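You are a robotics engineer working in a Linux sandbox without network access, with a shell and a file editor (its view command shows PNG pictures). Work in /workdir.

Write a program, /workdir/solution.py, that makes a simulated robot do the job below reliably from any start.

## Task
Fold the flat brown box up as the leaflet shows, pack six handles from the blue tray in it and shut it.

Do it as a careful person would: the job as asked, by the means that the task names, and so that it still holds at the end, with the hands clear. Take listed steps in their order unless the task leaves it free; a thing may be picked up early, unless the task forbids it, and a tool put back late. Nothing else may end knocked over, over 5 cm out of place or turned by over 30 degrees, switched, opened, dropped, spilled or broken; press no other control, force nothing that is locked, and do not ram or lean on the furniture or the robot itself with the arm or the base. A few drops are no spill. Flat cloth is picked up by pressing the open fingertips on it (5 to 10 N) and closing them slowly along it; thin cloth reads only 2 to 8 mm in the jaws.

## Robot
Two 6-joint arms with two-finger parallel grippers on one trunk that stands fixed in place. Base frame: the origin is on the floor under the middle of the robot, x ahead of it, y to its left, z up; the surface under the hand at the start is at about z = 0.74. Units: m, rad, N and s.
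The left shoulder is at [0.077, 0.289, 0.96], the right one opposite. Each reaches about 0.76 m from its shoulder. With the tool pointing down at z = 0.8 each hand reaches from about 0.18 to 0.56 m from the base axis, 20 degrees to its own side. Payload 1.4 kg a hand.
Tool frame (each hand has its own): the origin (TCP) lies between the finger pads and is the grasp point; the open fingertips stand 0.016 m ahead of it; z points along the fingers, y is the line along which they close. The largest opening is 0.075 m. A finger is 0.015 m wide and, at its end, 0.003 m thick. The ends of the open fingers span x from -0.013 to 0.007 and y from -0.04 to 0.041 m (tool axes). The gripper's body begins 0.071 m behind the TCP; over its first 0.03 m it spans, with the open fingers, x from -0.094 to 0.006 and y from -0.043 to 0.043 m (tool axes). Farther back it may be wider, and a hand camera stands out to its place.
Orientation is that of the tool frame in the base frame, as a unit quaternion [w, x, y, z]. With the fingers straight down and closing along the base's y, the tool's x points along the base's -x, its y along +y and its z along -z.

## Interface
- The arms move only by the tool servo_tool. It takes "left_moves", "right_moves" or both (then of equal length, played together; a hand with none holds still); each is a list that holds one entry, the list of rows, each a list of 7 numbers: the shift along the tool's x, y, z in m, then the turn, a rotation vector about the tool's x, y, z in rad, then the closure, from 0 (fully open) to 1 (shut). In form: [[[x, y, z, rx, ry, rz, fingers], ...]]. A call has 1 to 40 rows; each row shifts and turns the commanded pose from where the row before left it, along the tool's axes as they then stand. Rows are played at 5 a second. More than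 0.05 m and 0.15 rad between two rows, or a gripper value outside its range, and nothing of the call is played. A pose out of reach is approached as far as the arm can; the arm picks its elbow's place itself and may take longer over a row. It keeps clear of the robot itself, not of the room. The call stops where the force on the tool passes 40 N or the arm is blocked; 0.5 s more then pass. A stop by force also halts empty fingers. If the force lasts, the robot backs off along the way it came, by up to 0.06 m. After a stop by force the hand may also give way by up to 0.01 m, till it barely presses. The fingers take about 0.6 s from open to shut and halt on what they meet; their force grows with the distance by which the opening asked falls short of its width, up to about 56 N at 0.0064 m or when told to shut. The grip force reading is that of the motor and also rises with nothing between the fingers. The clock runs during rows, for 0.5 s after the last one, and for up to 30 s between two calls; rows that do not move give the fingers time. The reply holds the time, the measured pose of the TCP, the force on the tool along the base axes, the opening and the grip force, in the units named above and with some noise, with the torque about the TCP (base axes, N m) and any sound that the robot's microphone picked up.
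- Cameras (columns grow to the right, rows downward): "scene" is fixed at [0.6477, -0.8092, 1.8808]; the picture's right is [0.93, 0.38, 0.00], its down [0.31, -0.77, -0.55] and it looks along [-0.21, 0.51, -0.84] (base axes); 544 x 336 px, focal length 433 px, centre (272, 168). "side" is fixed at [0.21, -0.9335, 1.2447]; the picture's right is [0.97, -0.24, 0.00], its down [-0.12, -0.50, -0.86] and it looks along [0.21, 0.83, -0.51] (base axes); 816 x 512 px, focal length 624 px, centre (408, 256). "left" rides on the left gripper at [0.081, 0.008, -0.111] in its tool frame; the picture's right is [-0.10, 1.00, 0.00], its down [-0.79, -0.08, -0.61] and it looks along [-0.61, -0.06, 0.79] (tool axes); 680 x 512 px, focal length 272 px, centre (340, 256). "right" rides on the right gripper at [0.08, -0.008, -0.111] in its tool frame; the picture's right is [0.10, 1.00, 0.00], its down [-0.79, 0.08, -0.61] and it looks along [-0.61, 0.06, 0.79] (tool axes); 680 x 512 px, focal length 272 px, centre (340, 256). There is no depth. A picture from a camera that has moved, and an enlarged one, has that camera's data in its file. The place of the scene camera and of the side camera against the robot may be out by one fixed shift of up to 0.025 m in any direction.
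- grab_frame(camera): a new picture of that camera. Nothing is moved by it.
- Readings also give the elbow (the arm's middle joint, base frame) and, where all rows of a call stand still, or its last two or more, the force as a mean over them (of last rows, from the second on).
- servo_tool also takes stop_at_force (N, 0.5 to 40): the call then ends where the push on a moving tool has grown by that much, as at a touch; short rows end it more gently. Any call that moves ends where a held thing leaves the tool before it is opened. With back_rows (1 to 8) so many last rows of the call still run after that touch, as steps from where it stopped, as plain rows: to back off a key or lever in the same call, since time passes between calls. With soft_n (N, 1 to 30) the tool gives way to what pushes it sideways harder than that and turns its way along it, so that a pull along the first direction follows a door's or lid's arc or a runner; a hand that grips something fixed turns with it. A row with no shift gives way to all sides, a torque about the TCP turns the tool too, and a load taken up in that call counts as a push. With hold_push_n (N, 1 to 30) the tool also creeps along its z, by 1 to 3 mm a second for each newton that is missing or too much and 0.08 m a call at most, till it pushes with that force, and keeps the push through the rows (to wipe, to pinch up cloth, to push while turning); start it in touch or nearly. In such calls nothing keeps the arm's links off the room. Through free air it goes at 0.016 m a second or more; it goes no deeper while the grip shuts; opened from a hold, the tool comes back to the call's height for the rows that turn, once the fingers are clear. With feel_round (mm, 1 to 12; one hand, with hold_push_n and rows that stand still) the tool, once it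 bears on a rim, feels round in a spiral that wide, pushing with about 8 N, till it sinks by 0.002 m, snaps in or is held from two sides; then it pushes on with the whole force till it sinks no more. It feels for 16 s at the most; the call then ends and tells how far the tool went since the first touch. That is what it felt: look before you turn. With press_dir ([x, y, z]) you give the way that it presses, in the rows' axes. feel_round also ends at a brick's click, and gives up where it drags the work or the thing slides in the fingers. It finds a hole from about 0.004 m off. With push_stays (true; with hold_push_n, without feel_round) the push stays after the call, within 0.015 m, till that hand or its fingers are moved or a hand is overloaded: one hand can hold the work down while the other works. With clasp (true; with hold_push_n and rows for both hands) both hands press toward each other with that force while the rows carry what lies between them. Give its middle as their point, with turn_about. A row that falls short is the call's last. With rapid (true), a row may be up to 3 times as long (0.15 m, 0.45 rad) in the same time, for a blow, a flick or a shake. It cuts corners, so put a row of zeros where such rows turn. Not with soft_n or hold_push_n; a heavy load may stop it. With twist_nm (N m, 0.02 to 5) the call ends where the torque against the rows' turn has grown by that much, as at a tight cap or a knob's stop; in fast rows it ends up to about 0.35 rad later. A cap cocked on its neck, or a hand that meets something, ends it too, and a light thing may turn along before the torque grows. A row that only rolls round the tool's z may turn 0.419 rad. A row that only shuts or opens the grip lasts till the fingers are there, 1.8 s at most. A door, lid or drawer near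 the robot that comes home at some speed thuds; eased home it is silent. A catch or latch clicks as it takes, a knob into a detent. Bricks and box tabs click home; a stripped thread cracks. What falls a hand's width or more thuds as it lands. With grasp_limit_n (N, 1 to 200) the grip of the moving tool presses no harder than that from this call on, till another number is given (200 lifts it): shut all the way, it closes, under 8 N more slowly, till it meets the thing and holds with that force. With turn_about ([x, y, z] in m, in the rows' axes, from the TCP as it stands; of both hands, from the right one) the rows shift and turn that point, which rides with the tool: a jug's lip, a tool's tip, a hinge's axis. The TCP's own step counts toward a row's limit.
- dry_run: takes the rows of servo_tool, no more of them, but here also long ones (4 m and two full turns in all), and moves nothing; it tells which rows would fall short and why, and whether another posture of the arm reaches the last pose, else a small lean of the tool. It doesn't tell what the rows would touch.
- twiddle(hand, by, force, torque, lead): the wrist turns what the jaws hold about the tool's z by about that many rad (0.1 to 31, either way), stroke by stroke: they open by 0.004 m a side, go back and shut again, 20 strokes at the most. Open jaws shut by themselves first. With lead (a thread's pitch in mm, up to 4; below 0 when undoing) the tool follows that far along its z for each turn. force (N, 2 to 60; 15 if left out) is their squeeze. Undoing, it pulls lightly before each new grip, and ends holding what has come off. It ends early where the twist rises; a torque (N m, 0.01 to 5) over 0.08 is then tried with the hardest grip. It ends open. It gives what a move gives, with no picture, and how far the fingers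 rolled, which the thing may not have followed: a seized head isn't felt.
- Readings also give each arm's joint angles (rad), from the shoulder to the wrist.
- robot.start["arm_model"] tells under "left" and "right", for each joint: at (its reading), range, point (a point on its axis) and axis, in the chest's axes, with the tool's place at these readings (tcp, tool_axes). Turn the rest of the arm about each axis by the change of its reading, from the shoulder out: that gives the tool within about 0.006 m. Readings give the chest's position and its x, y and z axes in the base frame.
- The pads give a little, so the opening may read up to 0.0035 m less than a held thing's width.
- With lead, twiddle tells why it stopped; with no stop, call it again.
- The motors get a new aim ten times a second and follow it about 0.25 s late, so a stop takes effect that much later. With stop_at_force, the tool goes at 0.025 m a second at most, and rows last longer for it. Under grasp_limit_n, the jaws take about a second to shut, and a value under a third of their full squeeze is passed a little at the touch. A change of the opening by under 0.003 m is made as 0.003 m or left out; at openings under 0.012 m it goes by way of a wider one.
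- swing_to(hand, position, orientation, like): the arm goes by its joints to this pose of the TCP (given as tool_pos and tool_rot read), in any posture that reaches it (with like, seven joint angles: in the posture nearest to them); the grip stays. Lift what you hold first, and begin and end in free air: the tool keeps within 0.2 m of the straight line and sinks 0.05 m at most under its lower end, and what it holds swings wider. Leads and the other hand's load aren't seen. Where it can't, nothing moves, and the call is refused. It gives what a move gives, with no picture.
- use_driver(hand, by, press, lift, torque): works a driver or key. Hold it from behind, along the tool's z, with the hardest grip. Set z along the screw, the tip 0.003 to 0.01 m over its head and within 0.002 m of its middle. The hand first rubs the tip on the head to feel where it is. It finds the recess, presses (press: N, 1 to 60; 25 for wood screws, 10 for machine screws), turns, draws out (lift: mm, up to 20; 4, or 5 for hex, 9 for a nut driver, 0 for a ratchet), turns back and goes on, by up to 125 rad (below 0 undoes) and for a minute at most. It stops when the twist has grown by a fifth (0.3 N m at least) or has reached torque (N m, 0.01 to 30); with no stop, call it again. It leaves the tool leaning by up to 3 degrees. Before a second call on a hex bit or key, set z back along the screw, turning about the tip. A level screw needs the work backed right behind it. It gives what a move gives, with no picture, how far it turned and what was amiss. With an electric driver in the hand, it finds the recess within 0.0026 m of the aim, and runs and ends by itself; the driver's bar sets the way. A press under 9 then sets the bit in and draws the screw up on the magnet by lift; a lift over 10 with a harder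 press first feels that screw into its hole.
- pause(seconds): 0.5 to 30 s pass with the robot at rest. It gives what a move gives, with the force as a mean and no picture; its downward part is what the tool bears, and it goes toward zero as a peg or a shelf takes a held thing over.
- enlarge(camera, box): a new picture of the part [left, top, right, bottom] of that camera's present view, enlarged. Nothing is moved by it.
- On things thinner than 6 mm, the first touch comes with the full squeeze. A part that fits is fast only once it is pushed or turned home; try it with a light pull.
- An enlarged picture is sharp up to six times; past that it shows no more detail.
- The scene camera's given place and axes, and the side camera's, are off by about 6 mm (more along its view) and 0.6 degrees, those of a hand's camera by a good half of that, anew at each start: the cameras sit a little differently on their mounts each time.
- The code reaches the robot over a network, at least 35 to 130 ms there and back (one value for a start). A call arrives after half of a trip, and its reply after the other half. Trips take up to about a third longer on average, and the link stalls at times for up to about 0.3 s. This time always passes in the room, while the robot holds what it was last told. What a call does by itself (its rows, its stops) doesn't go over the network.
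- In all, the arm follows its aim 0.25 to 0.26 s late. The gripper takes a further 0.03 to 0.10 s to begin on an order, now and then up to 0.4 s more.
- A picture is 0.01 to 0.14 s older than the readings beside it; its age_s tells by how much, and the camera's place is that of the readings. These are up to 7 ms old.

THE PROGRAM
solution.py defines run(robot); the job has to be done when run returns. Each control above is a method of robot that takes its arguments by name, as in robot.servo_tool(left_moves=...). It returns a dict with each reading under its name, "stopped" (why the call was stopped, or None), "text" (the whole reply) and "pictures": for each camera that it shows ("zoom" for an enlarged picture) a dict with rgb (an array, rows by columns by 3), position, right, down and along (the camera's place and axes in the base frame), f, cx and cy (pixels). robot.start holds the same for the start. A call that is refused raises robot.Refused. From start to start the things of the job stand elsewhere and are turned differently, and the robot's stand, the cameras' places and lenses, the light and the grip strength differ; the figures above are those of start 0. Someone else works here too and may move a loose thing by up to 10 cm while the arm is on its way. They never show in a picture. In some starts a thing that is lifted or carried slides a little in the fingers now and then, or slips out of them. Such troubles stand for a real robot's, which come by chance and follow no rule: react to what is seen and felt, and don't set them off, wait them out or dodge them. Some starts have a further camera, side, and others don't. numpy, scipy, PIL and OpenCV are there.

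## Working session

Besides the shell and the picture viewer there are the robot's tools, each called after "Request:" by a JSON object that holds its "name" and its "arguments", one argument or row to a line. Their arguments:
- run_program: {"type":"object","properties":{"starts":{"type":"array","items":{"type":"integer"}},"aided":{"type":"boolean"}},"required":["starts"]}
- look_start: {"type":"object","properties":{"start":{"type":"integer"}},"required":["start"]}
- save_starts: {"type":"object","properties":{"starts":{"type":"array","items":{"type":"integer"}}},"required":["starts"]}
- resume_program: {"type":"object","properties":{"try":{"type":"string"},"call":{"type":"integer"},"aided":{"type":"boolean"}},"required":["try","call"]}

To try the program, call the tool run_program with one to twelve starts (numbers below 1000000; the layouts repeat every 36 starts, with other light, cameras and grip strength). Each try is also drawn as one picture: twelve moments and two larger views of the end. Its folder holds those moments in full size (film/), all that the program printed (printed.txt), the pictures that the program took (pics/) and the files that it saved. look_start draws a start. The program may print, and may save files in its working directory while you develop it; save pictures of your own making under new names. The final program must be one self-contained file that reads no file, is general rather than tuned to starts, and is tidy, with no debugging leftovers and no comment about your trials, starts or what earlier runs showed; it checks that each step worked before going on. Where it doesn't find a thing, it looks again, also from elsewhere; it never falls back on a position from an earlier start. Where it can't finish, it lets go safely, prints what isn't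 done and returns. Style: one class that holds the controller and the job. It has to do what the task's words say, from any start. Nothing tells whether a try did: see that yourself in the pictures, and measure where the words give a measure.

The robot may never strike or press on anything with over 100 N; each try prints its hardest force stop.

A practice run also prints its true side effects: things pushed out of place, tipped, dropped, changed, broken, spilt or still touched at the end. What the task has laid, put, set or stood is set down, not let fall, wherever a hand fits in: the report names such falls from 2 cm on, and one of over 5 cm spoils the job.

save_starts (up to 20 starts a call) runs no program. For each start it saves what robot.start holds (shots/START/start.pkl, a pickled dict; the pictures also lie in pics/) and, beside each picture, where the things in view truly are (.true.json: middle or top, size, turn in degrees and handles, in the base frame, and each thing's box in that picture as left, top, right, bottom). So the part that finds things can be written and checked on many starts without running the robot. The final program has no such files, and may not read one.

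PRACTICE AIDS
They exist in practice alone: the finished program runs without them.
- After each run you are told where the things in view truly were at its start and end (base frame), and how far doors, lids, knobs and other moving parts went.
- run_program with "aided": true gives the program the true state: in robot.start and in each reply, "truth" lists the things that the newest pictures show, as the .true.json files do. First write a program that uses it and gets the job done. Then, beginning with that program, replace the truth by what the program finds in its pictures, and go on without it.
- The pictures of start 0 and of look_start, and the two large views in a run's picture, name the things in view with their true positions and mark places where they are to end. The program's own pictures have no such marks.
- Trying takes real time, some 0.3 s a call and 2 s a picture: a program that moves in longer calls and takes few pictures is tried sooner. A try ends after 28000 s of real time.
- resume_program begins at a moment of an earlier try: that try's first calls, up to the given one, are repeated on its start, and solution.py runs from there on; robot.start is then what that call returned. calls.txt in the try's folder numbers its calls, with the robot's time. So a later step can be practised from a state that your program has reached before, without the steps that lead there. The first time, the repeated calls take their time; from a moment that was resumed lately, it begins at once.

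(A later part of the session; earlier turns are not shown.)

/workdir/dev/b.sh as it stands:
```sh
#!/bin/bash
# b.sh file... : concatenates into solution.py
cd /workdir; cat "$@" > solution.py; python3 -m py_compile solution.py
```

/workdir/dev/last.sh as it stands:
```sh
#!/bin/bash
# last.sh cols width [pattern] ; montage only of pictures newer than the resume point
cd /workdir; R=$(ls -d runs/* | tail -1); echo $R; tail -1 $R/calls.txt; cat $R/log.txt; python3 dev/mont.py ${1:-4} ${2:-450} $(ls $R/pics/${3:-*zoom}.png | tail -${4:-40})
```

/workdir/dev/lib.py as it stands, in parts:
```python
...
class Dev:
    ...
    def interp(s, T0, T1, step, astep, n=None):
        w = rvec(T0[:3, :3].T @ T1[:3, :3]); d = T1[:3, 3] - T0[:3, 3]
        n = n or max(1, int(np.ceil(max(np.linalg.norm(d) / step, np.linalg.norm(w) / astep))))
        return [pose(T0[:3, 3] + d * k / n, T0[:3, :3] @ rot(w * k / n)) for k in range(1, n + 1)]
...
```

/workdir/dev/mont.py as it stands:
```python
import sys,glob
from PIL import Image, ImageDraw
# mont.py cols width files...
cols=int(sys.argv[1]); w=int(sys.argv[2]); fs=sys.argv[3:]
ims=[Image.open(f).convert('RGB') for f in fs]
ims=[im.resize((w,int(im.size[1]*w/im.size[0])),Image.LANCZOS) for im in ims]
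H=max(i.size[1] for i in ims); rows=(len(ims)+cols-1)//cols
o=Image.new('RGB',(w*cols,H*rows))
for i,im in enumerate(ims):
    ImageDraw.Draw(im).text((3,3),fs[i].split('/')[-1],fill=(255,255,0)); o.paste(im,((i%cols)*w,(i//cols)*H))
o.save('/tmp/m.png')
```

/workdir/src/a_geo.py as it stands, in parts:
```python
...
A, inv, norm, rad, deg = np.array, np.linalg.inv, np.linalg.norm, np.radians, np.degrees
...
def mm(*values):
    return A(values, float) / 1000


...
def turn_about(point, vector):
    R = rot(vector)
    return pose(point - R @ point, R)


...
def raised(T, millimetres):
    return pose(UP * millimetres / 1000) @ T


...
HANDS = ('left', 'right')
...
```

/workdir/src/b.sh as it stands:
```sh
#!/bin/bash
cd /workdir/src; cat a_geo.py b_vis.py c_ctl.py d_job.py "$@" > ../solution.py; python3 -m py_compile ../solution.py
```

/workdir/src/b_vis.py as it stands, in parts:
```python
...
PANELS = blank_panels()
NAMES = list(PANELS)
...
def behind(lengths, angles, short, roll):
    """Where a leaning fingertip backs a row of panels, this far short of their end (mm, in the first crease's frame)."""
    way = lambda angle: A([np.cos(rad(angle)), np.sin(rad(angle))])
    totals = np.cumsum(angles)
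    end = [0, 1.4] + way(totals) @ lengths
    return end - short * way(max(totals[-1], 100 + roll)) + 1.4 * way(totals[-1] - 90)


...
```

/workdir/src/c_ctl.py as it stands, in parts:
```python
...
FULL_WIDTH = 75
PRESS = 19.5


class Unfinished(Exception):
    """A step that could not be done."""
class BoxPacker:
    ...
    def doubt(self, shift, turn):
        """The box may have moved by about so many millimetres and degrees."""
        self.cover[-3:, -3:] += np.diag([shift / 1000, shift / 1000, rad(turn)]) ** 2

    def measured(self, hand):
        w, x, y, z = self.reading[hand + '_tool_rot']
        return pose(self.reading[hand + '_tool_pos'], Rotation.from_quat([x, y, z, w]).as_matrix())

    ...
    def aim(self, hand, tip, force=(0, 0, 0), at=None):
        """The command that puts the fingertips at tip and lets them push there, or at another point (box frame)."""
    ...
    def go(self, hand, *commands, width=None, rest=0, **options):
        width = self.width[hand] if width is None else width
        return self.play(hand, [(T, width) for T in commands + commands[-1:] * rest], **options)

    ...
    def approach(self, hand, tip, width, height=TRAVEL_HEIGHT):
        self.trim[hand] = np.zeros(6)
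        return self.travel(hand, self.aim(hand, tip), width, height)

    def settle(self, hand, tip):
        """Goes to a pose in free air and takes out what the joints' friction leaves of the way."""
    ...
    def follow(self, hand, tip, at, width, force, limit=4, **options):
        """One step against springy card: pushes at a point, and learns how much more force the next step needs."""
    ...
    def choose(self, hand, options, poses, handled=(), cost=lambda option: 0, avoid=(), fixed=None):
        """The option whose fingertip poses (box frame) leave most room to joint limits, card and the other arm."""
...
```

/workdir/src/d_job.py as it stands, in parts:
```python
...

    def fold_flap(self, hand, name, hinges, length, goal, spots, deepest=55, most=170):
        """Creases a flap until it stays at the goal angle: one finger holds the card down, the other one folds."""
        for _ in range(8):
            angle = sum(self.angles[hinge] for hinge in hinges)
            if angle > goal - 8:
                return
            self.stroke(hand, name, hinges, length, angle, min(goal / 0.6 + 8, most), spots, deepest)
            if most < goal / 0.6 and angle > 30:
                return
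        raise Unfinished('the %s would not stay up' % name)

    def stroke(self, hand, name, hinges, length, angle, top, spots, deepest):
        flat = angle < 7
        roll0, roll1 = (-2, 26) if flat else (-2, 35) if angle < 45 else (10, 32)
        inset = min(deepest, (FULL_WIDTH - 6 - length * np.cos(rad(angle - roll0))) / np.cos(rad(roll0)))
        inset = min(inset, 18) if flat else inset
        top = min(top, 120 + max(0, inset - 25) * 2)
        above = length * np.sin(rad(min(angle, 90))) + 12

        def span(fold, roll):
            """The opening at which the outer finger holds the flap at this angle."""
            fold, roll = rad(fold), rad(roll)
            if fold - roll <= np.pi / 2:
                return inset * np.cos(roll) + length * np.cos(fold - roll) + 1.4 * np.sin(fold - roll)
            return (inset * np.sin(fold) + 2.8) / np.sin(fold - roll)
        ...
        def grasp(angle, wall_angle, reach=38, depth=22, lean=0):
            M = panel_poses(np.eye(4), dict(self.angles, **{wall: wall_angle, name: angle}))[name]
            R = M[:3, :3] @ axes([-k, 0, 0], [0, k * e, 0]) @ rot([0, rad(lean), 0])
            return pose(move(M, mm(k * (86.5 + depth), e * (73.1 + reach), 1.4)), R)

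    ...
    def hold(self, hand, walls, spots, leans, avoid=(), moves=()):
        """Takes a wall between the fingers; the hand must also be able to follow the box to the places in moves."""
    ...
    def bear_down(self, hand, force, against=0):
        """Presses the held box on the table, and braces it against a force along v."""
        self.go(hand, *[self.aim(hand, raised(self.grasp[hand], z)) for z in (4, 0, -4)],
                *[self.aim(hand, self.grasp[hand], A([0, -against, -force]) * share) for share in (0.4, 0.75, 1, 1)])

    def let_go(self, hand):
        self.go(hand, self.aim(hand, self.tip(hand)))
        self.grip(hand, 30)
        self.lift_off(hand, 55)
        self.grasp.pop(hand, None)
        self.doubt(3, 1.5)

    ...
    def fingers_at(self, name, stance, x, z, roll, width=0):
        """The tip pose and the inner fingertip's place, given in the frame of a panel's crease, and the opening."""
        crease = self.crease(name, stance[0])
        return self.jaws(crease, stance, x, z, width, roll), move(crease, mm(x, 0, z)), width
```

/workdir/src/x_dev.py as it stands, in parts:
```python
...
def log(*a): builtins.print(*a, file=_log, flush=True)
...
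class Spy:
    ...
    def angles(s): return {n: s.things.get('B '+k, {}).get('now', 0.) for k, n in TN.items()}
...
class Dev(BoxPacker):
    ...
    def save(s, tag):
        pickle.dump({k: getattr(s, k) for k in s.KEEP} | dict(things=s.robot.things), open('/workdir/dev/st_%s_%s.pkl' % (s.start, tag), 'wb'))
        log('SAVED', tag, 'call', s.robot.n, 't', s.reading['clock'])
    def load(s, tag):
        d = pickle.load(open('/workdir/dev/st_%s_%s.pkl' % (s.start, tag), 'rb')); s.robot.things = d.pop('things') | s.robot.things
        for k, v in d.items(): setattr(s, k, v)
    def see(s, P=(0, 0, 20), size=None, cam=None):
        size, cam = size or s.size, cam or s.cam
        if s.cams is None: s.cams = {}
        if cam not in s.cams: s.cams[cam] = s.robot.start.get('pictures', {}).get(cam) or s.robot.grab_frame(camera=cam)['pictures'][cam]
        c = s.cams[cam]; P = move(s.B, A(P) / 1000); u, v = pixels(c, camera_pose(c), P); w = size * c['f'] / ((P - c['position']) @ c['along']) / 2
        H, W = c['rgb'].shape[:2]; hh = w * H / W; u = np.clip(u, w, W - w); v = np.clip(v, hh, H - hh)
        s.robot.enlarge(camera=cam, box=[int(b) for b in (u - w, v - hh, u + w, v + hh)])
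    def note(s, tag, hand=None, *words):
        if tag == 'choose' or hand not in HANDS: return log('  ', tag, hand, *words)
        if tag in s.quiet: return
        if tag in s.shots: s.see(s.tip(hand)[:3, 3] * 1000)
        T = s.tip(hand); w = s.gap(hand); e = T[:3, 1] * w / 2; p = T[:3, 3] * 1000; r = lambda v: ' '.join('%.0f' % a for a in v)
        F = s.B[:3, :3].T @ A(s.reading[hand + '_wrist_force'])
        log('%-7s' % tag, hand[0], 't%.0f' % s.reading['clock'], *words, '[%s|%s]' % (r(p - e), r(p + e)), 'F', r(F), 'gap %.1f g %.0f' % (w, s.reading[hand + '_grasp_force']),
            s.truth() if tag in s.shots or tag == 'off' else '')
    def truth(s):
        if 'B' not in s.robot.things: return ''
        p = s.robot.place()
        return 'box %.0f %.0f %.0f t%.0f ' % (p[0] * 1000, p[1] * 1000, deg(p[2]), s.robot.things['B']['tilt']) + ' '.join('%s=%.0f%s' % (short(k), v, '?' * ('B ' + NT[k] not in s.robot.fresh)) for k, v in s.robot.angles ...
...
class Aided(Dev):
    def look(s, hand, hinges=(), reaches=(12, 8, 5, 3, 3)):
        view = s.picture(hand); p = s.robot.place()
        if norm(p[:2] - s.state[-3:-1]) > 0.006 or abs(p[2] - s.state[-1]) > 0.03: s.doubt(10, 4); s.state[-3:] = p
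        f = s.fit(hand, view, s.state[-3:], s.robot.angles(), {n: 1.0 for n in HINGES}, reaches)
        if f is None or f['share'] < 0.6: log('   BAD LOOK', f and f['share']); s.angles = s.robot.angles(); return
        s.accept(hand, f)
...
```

Request:
{"name": "resume_program", "arguments": {
  "try": "051_start5",
  "call": 544,
  "aided": true
}}

```text
start 5: the program ran to its end; ended at 943 s after 33 calls; force stops 0; side effects: flat box front is still touched; flat box roll is still touched; flat box lid is still touched; picture: runs/052_start5/film.png
truly, at the start (base frame, m): flat brown box middle [0.43, -0.17, 0.741], turned 180.0 degrees; handle middle [0.514, 0.126, 0.757], turned -80.0 degrees; flat brown box inside top [0.43, -0.172, 0.743], turned 180.0 degrees; handle middle [0.333, 0.162, 0.757], turned -74.0 degrees; handle middle [0.499, 0.197, 0.757], turned -70.0 degrees; handle middle [0.416, 0.179, 0.757], turned -81.0 degrees; handle middle [0.431, 0.109, 0.757], turned -73.0 degrees; handle middle [0.348, 0.091, 0.757], turned -84.0 degrees; flat brown box right front ear middle [0.32, -0.067, 0.741], turned to -0.0 degrees (shut 90.0, open 0.0); flat brown box right side middle [0.319, -0.17, 0.741], turned to 0.0 degrees (shut 90.0, open 0.0); flat brown box front wall middle [0.43, -0.069, 0.741], turned to -0.0 degrees (shut 90.0, open 0.0); flat brown box wall top middle [0.43, -0.042, 0.741], turned to -0.0 degrees (shut 90.0, open 0.0); flat brown box inner wall middle [0.43, -0.015, 0.741], turned to 0.0 degrees (shut 90.0, open 0.0); flat brown box right back ear middle [0.319, -0.27, 0.741], turned to 0.0 degrees (shut 90.0, open 0.0); flat brown box back wall middle [0.43, -0.271, 0.741], turned to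 -0.0 degrees (shut 90.0, open 0.0); flat brown box left front ear middle [0.541, -0.068, 0.741], turned to -0.0 degrees (shut 90.0, open 0.0)
truly, at the end (base frame, m): flat brown box middle [0.402, -0.105, 0.741], turned 173.0 degrees; handle middle [0.514, 0.126, 0.757], turned -80.0 degrees; flat brown box inside top [0.402, -0.107, 0.743], turned 173.0 degrees; handle middle [0.333, 0.162, 0.757], turned -74.0 degrees; handle middle [0.499, 0.197, 0.757], turned -70.0 degrees; handle middle [0.416, 0.179, 0.757], turned -81.0 degrees; handle middle [0.431, 0.109, 0.757], turned -73.0 degrees; handle middle [0.348, 0.091, 0.757], turned -84.0 degrees; flat brown box wall top middle [0.411, -0.033, 0.79], turned to 86.6 degrees (shut 90.0, open 0.0); flat brown box front wall middle [0.411, -0.029, 0.766], turned to 90.5 degrees (shut 90.0, open 0.0); flat brown box inner wall middle [0.41, -0.036, 0.766], turned to 92.5 degrees (shut 90.0, open 0.0); flat brown box back wall middle [0.393, -0.18, 0.766], turned to 91.5 degrees (shut 90.0, open 0.0); flat brown box lid middle [0.399, -0.133, 0.843], turned to 40.1 degrees (shut 90.0, open 0.0); flat brown box left back ear middle [0.455, -0.174, 0.765], turned to 113.2 degrees (shut 90.0, open 0.0); flat brown box right back ear middle [0.333, -0.16, 0.765], turned to 113.2 degrees (shut 90.0, open 0.0); flat brown box lid flap middle [0.406, -0.071, 0.884], turned to 89.3 degrees (shut 90.0, open 0.0)
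truly, parts that move: flat brown box right front ear turns from 90 (shut) to 0 (open) degrees: -0 at the start, -0 to -0 on the way, -0 at the end; flat brown box right side turns from 90 (shut) to 0 (open) degrees: 0 at the start, 0 to 90.2 on the way, 90.2 at the end; flat brown box front wall turns from 90 (shut) to 0 (open) degrees: -0 at the start, -0 to 90.5 on the way, 90.5 at the end; flat brown box wall top turns from 90 (shut) to 0 (open) degrees: -0 at the start, -0 to 87.3 on the way, 86.6 at the end; flat brown box inner wall turns from 90 (shut) to 0 (open) degrees: 0 at the start, 0 to 94 on the way, 92.5 at the end; flat brown box right back ear turns from 90 (shut) to 0 (open) degrees: 0 at the start, 0 to 113.2 on the way, 113.2 at the end; flat brown box back wall turns from 90 (shut) to 0 (open) degrees: -0 at the start, -0 to 91.5 on the way, 91.5 at the end; flat brown box left front ear turns from 90 (shut) to 0 (open) degrees: -0 at the start, -0 to -0 on the way, -0 at the end
```

```bash
cd /workdir; bash dev/last.sh 4 440 '*zoom' 12 | cut -c1-150
```

```text
runs/052_start5
577 943.2 s enlarge
pinned  l t927 [-0 78 45|-0 78 45] F -0 0 11 gap 0.0 g 22 
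follow  r t930 [-0.2 -0.2  0.8] [-1. -2.  1.] [1 -135 68|1 -135 68] F 1 -2 -1 gap 0.0 g 26 
follow  r t931 [-0.3  0.5  0.5] [-1. -0. -1.] [1 -119 82|1 -119 82] F 2 -1 -1 gap 0.0 g 26 
follow  r t932 [-0.3  0.7  0.4] [ 0. -2. -1.] [-0 -98 89|-0 -98 89] F 0 -0 0 gap 0.0 g 26 
follow  r t933 [-0.3  0.9  0.2] [-0. -1.  0.] [0 -79 90|0 -79 90] F 2 -1 -1 gap 0.0 g 26 
follow  r t934 [-0.4  1.  -0.3] [-1.  0.  1.] [1 -61 87|1 -61 87] F -1 -1 1 gap 0.0 g 27 
follow  r t935 [-0.3  3.4 -2.5] [-2.  6. -1.] [2 -58 85|2 -58 85] F 0 -5 2 gap 0.0 g 26 
follow  r t936 [-0.3  5.6 -4.1] [-4. 11.  2.] [4 -55 74|4 -55 74] F -0 -7 5 gap 0.0 g 26 
52 box 401 -112 -7 t6 back=91 lid=37 flap=89 fw=77? nw=84?
follow  r t938 [-0.3  6.  -3.8] [-3. 14.  8.] [3 -53 61|3 -53 61] F -0 -10 3 gap 0.0 g 26 
64 box 402 -106 -7 t0 back=91 lid=40 flap=89 fw=77? nw=84?
follow  r t939 [-0.1  5.5 -4.4] [-3. 16.  3.] [3 -53 61|3 -53 61] F -2 -10 6 gap 0.0 g 26 
72 box 402 -105 -7 t0 back=91 lid=40 flap=89 fw=77? nw=84?
follow  r t940 [ 0.   5.  -5.1] [-3. 17. -1.] [3 -53 60|3 -53 60] F -2 -14 10 gap 0.0 g 26 
78 box 402 -105 -7 t0 back=91 lid=40 flap=89 fw=77? nw=84?
SAVED ajar call 571 t 940.4
follow  r t942 [ 0.1  4.8 -6. ] [-3. 18. -5.] [3 -53 60|3 -53 60] F -2 -13 12 gap 0.0 g 27 
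84 box 402 -105 -7 t0 back=91 lid=40 flap=89 fw=77? nw=84?
follow  r t943 [ 0.2  4.2 -6.4] [-3. 18. -9.] [3 -52 60|3 -52 60] F -2 -14 16 gap 0.0 g 27 
90 box 402 -105 -7 t0 back=92 lid=40 flap=89 fw=77? nw=84?
```

View /tmp/m.png

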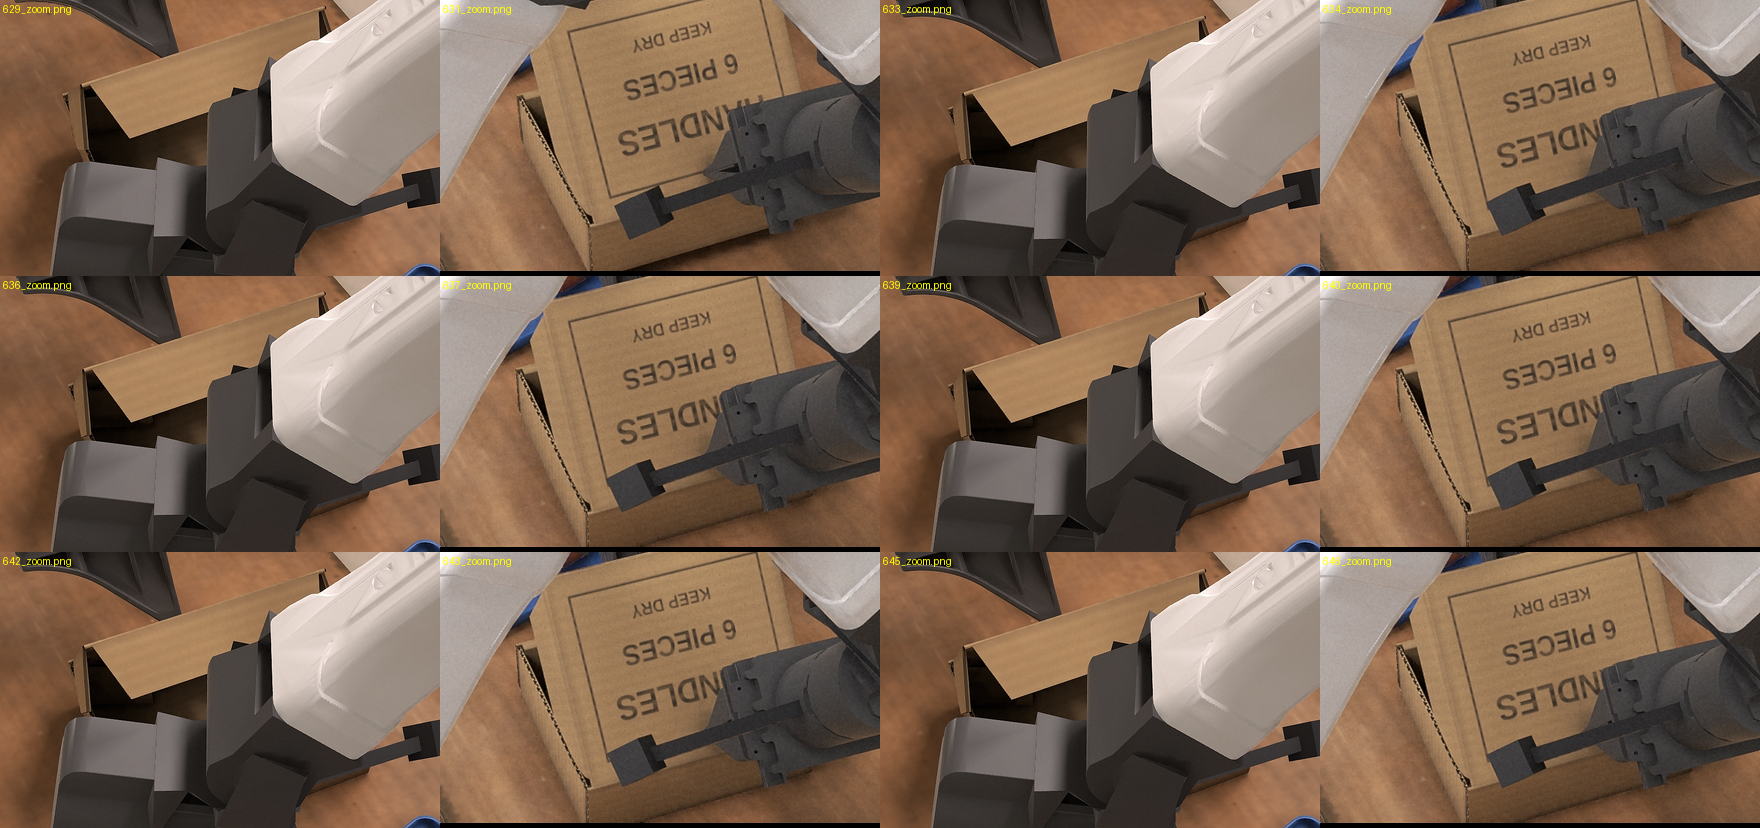

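```bash
cd /workdir; python3 - <<'E'
s=open('src/d_job.py').read()
a=s.index("    def fold_flap("); b=s.index("        flat = angle < 7")
s=s[:a]+'''    def fold_flap(self, hand, name, length, spots):
        """Creases a flap until it stays upright."""
        for _ in range(9):
            if self.angles[name] > UPRIGHT:
                return
            self.stroke(hand, name, length, spots)
        raise Unfinished('the %s would not stay up' % name)

    def stroke(self, hand, name, length, spots):
        """One finger holds the card down inside the crease, while the other one lifts the flap and folds it over."""
        angle, hinges = self.angles[name], [name]
'''+s[b:]
s=s.replace("inset = min(deepest, ","inset = min(length + 5, ").replace("top = min(top, 120 + max(0, inset - 25) * 2)","top = np.interp(inset - length, [-20, 3], [120, 167])")
s+='''    def push_lid(self, hand, stance, length, back, lid, short, roll, force, drag=0):
        """One step with the shut fingers behind the lid, short of a point that lies this far along it."""
        total = rad(back + lid)
        push = force * A([0, np.sin(total), np.cos(total)]) + drag * A([0, -np.cos(total), np.sin(total)])
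        return self.follow(hand, *self.fingers_at('back', stance, *behind((48.2, length), (back, lid), short, roll), roll), push)

    def raise_lid(self):
        """The left hand tips the box, so that the right one gets under the lid and can fold it up with the back wall."""
        at = lambda stance, x, z, roll=-42: self.fingers_at('back', stance, x, z, roll)
        stance = self.choose('right', list(itertools.product((0,), (1, -1), (0, -12, 12))),
                             lambda option: [at(option, *key)[0] for key in ((207, 8), (85, 110, -62), (55, 30, -62), (2, 42))],
                             [name for name in NAMES if 'back' in PANELS[name]['chain']], lambda option: abs(option[2]) / 150, fixed=1)
        self.approach('right', raised(at(stance, 207, 8)[0], 50), 0)
        self.look('right')
        self.hold('left', ('front',), (0,), (0, -12, 12))
        self.settle('right', at(stance, 209, 8)[0])
        self.go('left', self.aim('left', raised(turn_about(mm(0, 78, 0), [-rad(7), 0, 0]) @ self.grasp['left'], 1)), rest=1)
        self.go('right', *[self.aim('right', at(stance, x, 7)[0]) for x in (190, 174)])
        self.bear_down('left', 18, 2)
        self.extra = np.zeros(3)
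        for step in ((8, 8, 20, -42, 1), (14, 14, 24, -46, 1), (18, 24, 30, -52, 1), (20, 36, 36, -58, 1), (22, 48, 44, -62, 1),
                     (20, 54, 65, -62, 1), (18, 56, 85, -62, 1.8), (16, 56, 105, -62, 2.5), (16, 52, 124, -62, 3)):
            self.push_lid('right', stance, 143.7, *step)
        self.note('st', 'right')
        for x, z, roll, inward, up in ((47, 34, -60, 3, 1.5), (40, 38, -58, 4, 1.5), (31, 40, -54, 4.5, 1), (21, 40, -50, 5, 0.5),
                                       (11, 39, -46, 5, 0), (1, 38, -42, 5, 0), (1, 38, -42, 5, 0)):
            self.follow('right', *at(stance, x, z, roll), A([0, inward, up]))
        self.note('st', 'right')
        self.go('right', *[self.aim('right', at(stance, x, z, -50)[0]) for x, z in ((20, 40), (55, 42), (110, 60), (170, 90))])
        self.let_go('left')

'''
open('src/d_job.py','w').write(s)
s=open('src/c_ctl.py').read()
s=s.replace("PRESS = 19.5\n","PRESS = 19.5\nUPRIGHT = 87.5\n")
open('src/c_ctl.py','w').write(s)
E
cat > src/e3.py <<'E'
@guard
def run(robot):
    d = Aided(robot); d.load('under'); d.robot.n=499; d.grasp={}; d.command={h:d.measured(h) for h in HANDS}; d.width=dict(left=75,right=0)
    d.cam='scene'; d.mute=('front','rim','inner','far side','near side','far front ear','near front ear')
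    d.quiet=('planted','shut','rolled','follow'); d.shots=('st',)
    d.doubt(10,3); d.look('right')
    for side in ('far','near'): d.fold_flap('right', side+' wing', 39.3, (0,-15,15))
    d.raise_lid(); d.note('st','right'); d.save('lidfree')
    stance = (0,-1,0)
    def show(*a):
        d.see((0,0,60),0.32,'side'); d.see((0,0,60),0.32,'scene'); log(*a,d.truth())
    ls=(0,1,0)
    rim=lambda x,z: d.fingers_at('front',ls,x,z,-42)
    d.approach('left', raised(rim(-5,53)[0],45),0); d.look('left'); d.settle('left',rim(-5,59)[0])
    d.go('left',*[d.aim('left',rim(-5,z)[0]) for z in (56,53,50,47)],*[d.aim('left',rim(-5,53)[0],[0,0,-f]) for f in (6,10,14,14)])
    d.note('pinned','left')
    d.go('right',*[d.aim('right',d.fingers_at('back',stance,*behind((48.2,45),(b,8),0,-100),-62)[0]) for b in (15,25,33)],rest=1)
    d.extra=np.zeros(3); d.quiet=()
    push=lambda b,l,N,T=0,roll=-42: d.push_lid('right',stance,45,b,l,0,roll,N,T)
    for b,l,N in ((45,9,0.7),(57,11,1.2),(69,14,1.7),(80,18,2.2),(88,24,2.5),(89,38,3),(89,52,3.2)): push(b,l,N,roll=np.interp(b,[45,80],[-62,-45]))
    show('52')
    for l in (64,72,78): push(89,l,3.5,0.7); show(l)
    d.save('ajar')
E
src/b.sh x_dev.py e3.py
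```

```text
(no output)
```

Request:
{"name": "resume_program", "arguments": {
  "try": "049_start5",
  "call": 499,
  "aided": true
}}

```text
start 5: the program ran to its end; ended at 997 s after 87 calls; force stops 0; side effects: flat box roll is still touched; flat box lid is still touched; flat box flap is still touched; picture: runs/053_start5/film.png
truly, at the start (base frame, m): flat brown box middle [0.43, -0.17, 0.741], turned 180.0 degrees; handle middle [0.514, 0.126, 0.757], turned -80.0 degrees; flat brown box inside top [0.43, -0.172, 0.743], turned 180.0 degrees; handle middle [0.333, 0.162, 0.757], turned -74.0 degrees; handle middle [0.499, 0.197, 0.757], turned -70.0 degrees; handle middle [0.416, 0.179, 0.757], turned -81.0 degrees; handle middle [0.431, 0.109, 0.757], turned -73.0 degrees; handle middle [0.348, 0.091, 0.757], turned -84.0 degrees; flat brown box right front ear middle [0.32, -0.067, 0.741], turned to -0.0 degrees (shut 90.0, open 0.0); flat brown box right side middle [0.319, -0.17, 0.741], turned to 0.0 degrees (shut 90.0, open 0.0); flat brown box front wall middle [0.43, -0.069, 0.741], turned to -0.0 degrees (shut 90.0, open 0.0); flat brown box wall top middle [0.43, -0.042, 0.741], turned to -0.0 degrees (shut 90.0, open 0.0); flat brown box inner wall middle [0.43, -0.015, 0.741], turned to 0.0 degrees (shut 90.0, open 0.0); flat brown box right back ear middle [0.319, -0.27, 0.741], turned to 0.0 degrees (shut 90.0, open 0.0); flat brown box back wall middle [0.43, -0.271, 0.741], turned to -0.0 degrees (shut 90.0, open 0.0); flat brown box left front ear middle [0.541, -0.068, 0.741], turned to -0.0 degrees (shut 90.0, open 0.0)
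truly, at the end (base frame, m): flat brown box middle [0.397, -0.122, 0.741], turned 172.0 degrees; handle middle [0.514, 0.126, 0.757], turned -80.0 degrees; flat brown box inside top [0.397, -0.124, 0.743], turned 172.0 degrees; handle middle [0.333, 0.162, 0.757], turned -74.0 degrees; handle middle [0.499, 0.197, 0.757], turned -70.0 degrees; handle middle [0.416, 0.179, 0.757], turned -81.0 degrees; handle middle [0.431, 0.109, 0.757], turned -73.0 degrees; handle middle [0.348, 0.091, 0.757], turned -84.0 degrees; flat brown box wall top middle [0.407, -0.05, 0.79], turned to 86.7 degrees (shut 90.0, open 0.0); flat brown box lid flap middle [0.406, -0.057, 0.814], turned to 89.2 degrees (shut 90.0, open 0.0); flat brown box front wall middle [0.407, -0.046, 0.766], turned to 89.4 degrees (shut 90.0, open 0.0); flat brown box inner wall middle [0.406, -0.053, 0.766], turned to 92.5 degrees (shut 90.0, open 0.0); flat brown box lid middle [0.396, -0.13, 0.811], turned to 71.7 degrees (shut 90.0, open 0.0); flat brown box back wall middle [0.387, -0.198, 0.766], turned to 90.6 degrees (shut 90.0, open 0.0); flat brown box left back ear middle [0.446, -0.202, 0.765], turned to 91.2 degrees (shut 90.0, open 0.0); flat brown box right back ear middle [0.328, -0.187, 0.765], turned to 91.0 degrees (shut 90.0, open 0.0)
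truly, parts that move: flat brown box right front ear turns from 90 (shut) to 0 (open) degrees: -0 at the start, -0 to 89.9 on the way, 89.6 at the end; flat brown box right side turns from 90 (shut) to 0 (open) degrees: 0 at the start, 0 to 90.2 on the way, 90.1 at the end; flat brown box front wall turns from 90 (shut) to 0 (open) degrees: -0 at the start, -0 to 90.4 on the way, 89.4 at the end; flat brown box wall top turns from 90 (shut) to 0 (open) degrees: -0 at the start, -0 to 87.4 on the way, 86.7 at the end; flat brown box inner wall turns from 90 (shut) to 0 (open) degrees: 0 at the start, 0 to 93.6 on the way, 92.5 at the end; flat brown box right back ear turns from 90 (shut) to 0 (open) degrees: 0 at the start, 0 to 91 on the way, 91 at the end; flat brown box back wall turns from 90 (shut) to 0 (open) degrees: -0 at the start, -0.1 to 90.6 on the way, 90.6 at the end; flat brown box left front ear turns from 90 (shut) to 0 (open) degrees: -0 at the start, -0 to -0 on the way, -0 at the end
```

```bash
cd /workdir; bash dev/last.sh 4 440 '*zoom' 11 | cut -c1-170
```

```text
runs/053_start5
586 997.0 s enlarge
   choose right (0, 1, 0) room 0.50 free 10
over    r t903 far wing top 167 [37 -201 0|101 -201 16] F 0 -0 18 gap 65.6 g 0 
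off     r t905 far wing [36 -200 54|100 -201 70] F 4 -1 -0 gap 66.4 g 0 box 399 -123 -8 t0 flap=90 fbe=90 nbe=91 fw=92 nw=84
   choose right (0, 1, 0) room 0.39 free 39
over    r t929 near wing top 167 [-37 -198 2|-97 -198 17] F -3 1 21 gap 61.2 g 0 
off     r t930 near wing [-37 -200 57|-97 -200 71] F 1 -0 -1 gap 61.6 g 0 box 398 -123 -8 t0 flap=90 fbe=90 nbe=91 fw=92 nw=94
   choose right (0, -1, 0) room 0.36 free 71
   choose left ('front', 0, 1, -12) room 0.34 free 42
hold    l t944 [1 69 22|1 78 21] F 1 0 1 gap 8.8 g 50 
st      r t962 [-1 -126 36|-1 -126 36] F -1 -2 -0 gap 0.0 g 0 box 397 -121 -7 t0 back=31 lid=19 flap=89? fbe=90 nbe=91 fw=92? nw=94?
st      r t970 [0 -75 47|0 -75 47] F 1 -7 7 gap 0.0 g 1 box 397 -120 -7 t0 back=90 lid=10 flap=89? fbe=91 nbe=91 fw=92? nw=94?
st      r t975 [0 -249 89|0 -249 89] F -1 1 -0 gap 0.0 g 0 box 397 -123 -8 t0 back=38? lid=10 flap=89 fbe=91? nbe=91? fw=92? nw=94?
SAVED lidfree call 560 t 975.0
pinned  l t984 [-1 74 47|-1 74 47] F 2 -1 13 gap 0.0 g 38 
follow  r t987 [-0.   0.4  0.6] [ 0. -0.  1.] [-0 -138 70|-0 -138 70] F 1 -1 -2 gap 0.0 g 0 
follow  r t988 [-0.1  0.4  0.5] [-1. -2. -2.] [1 -119 85|1 -119 85] F 0 -1 -1 gap 0.0 g 0 
follow  r t989 [-0.3  0.4  0.5] [-1. -2. -1.] [1 -98 92|1 -98 92] F 0 -1 0 gap 0.0 g 0 
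follow  r t990 [-0.3  1.2 -0. ] [-0.  0.  0.] [0 -80 93|0 -80 93] F -2 -1 -0 gap 0.0 g 0 
follow  r t991 [-0.1  1.9 -0.9] [0. 1. 0.] [-0 -64 92|-0 -64 92] F 0 -1 0 gap 0.0 g 0 
follow  r t992 [-0.1  3.  -2.4] [-1.  3. -1.] [1 -54 87|1 -54 87] F 0 -3 2 gap 0.0 g 0 
follow  r t993 [-0.2  3.1 -3.2] [-1.  2.  1.] [1 -46 78|1 -46 78] F -1 -3 3 gap 0.0 g 0 
52 box 397 -123 -8 t0 back=91 lid=46 flap=89 fbe=91 nbe=91? fw=92? nw=94?
follow  r t994 [-0.2  3.6 -3.4] [-1.  2.  1.] [1 -40 70|1 -40 70] F -0 -3 3 gap 0.0 g 0 
64 box 397 -123 -8 t0 back=91 lid=60 flap=89 fbe=91 nbe=91? fw=92? nw=94?
follow  r t996 [-0.2  3.4 -3.6] [-1.  2.  1.] [1 -38 65|1 -38 65] F -0 -3 2 gap 0.0 g 0 
72 box 397 -123 -8 t0 back=91 lid=70 flap=89 fbe=91 nbe=91? fw=92? nw=94?
follow  r t997 [-0.1  3.9 -4.7] [-1.  3. -2.] [1 -37 63|1 -37 63] F 0 -4 5 gap 0.0 g 0 
78 box 397 -122 -8 t0 back=91 lid=72 flap=89 fbe=91 nbe=91? fw=92? nw=94?
SAVED ajar call 586 t 996.7
```

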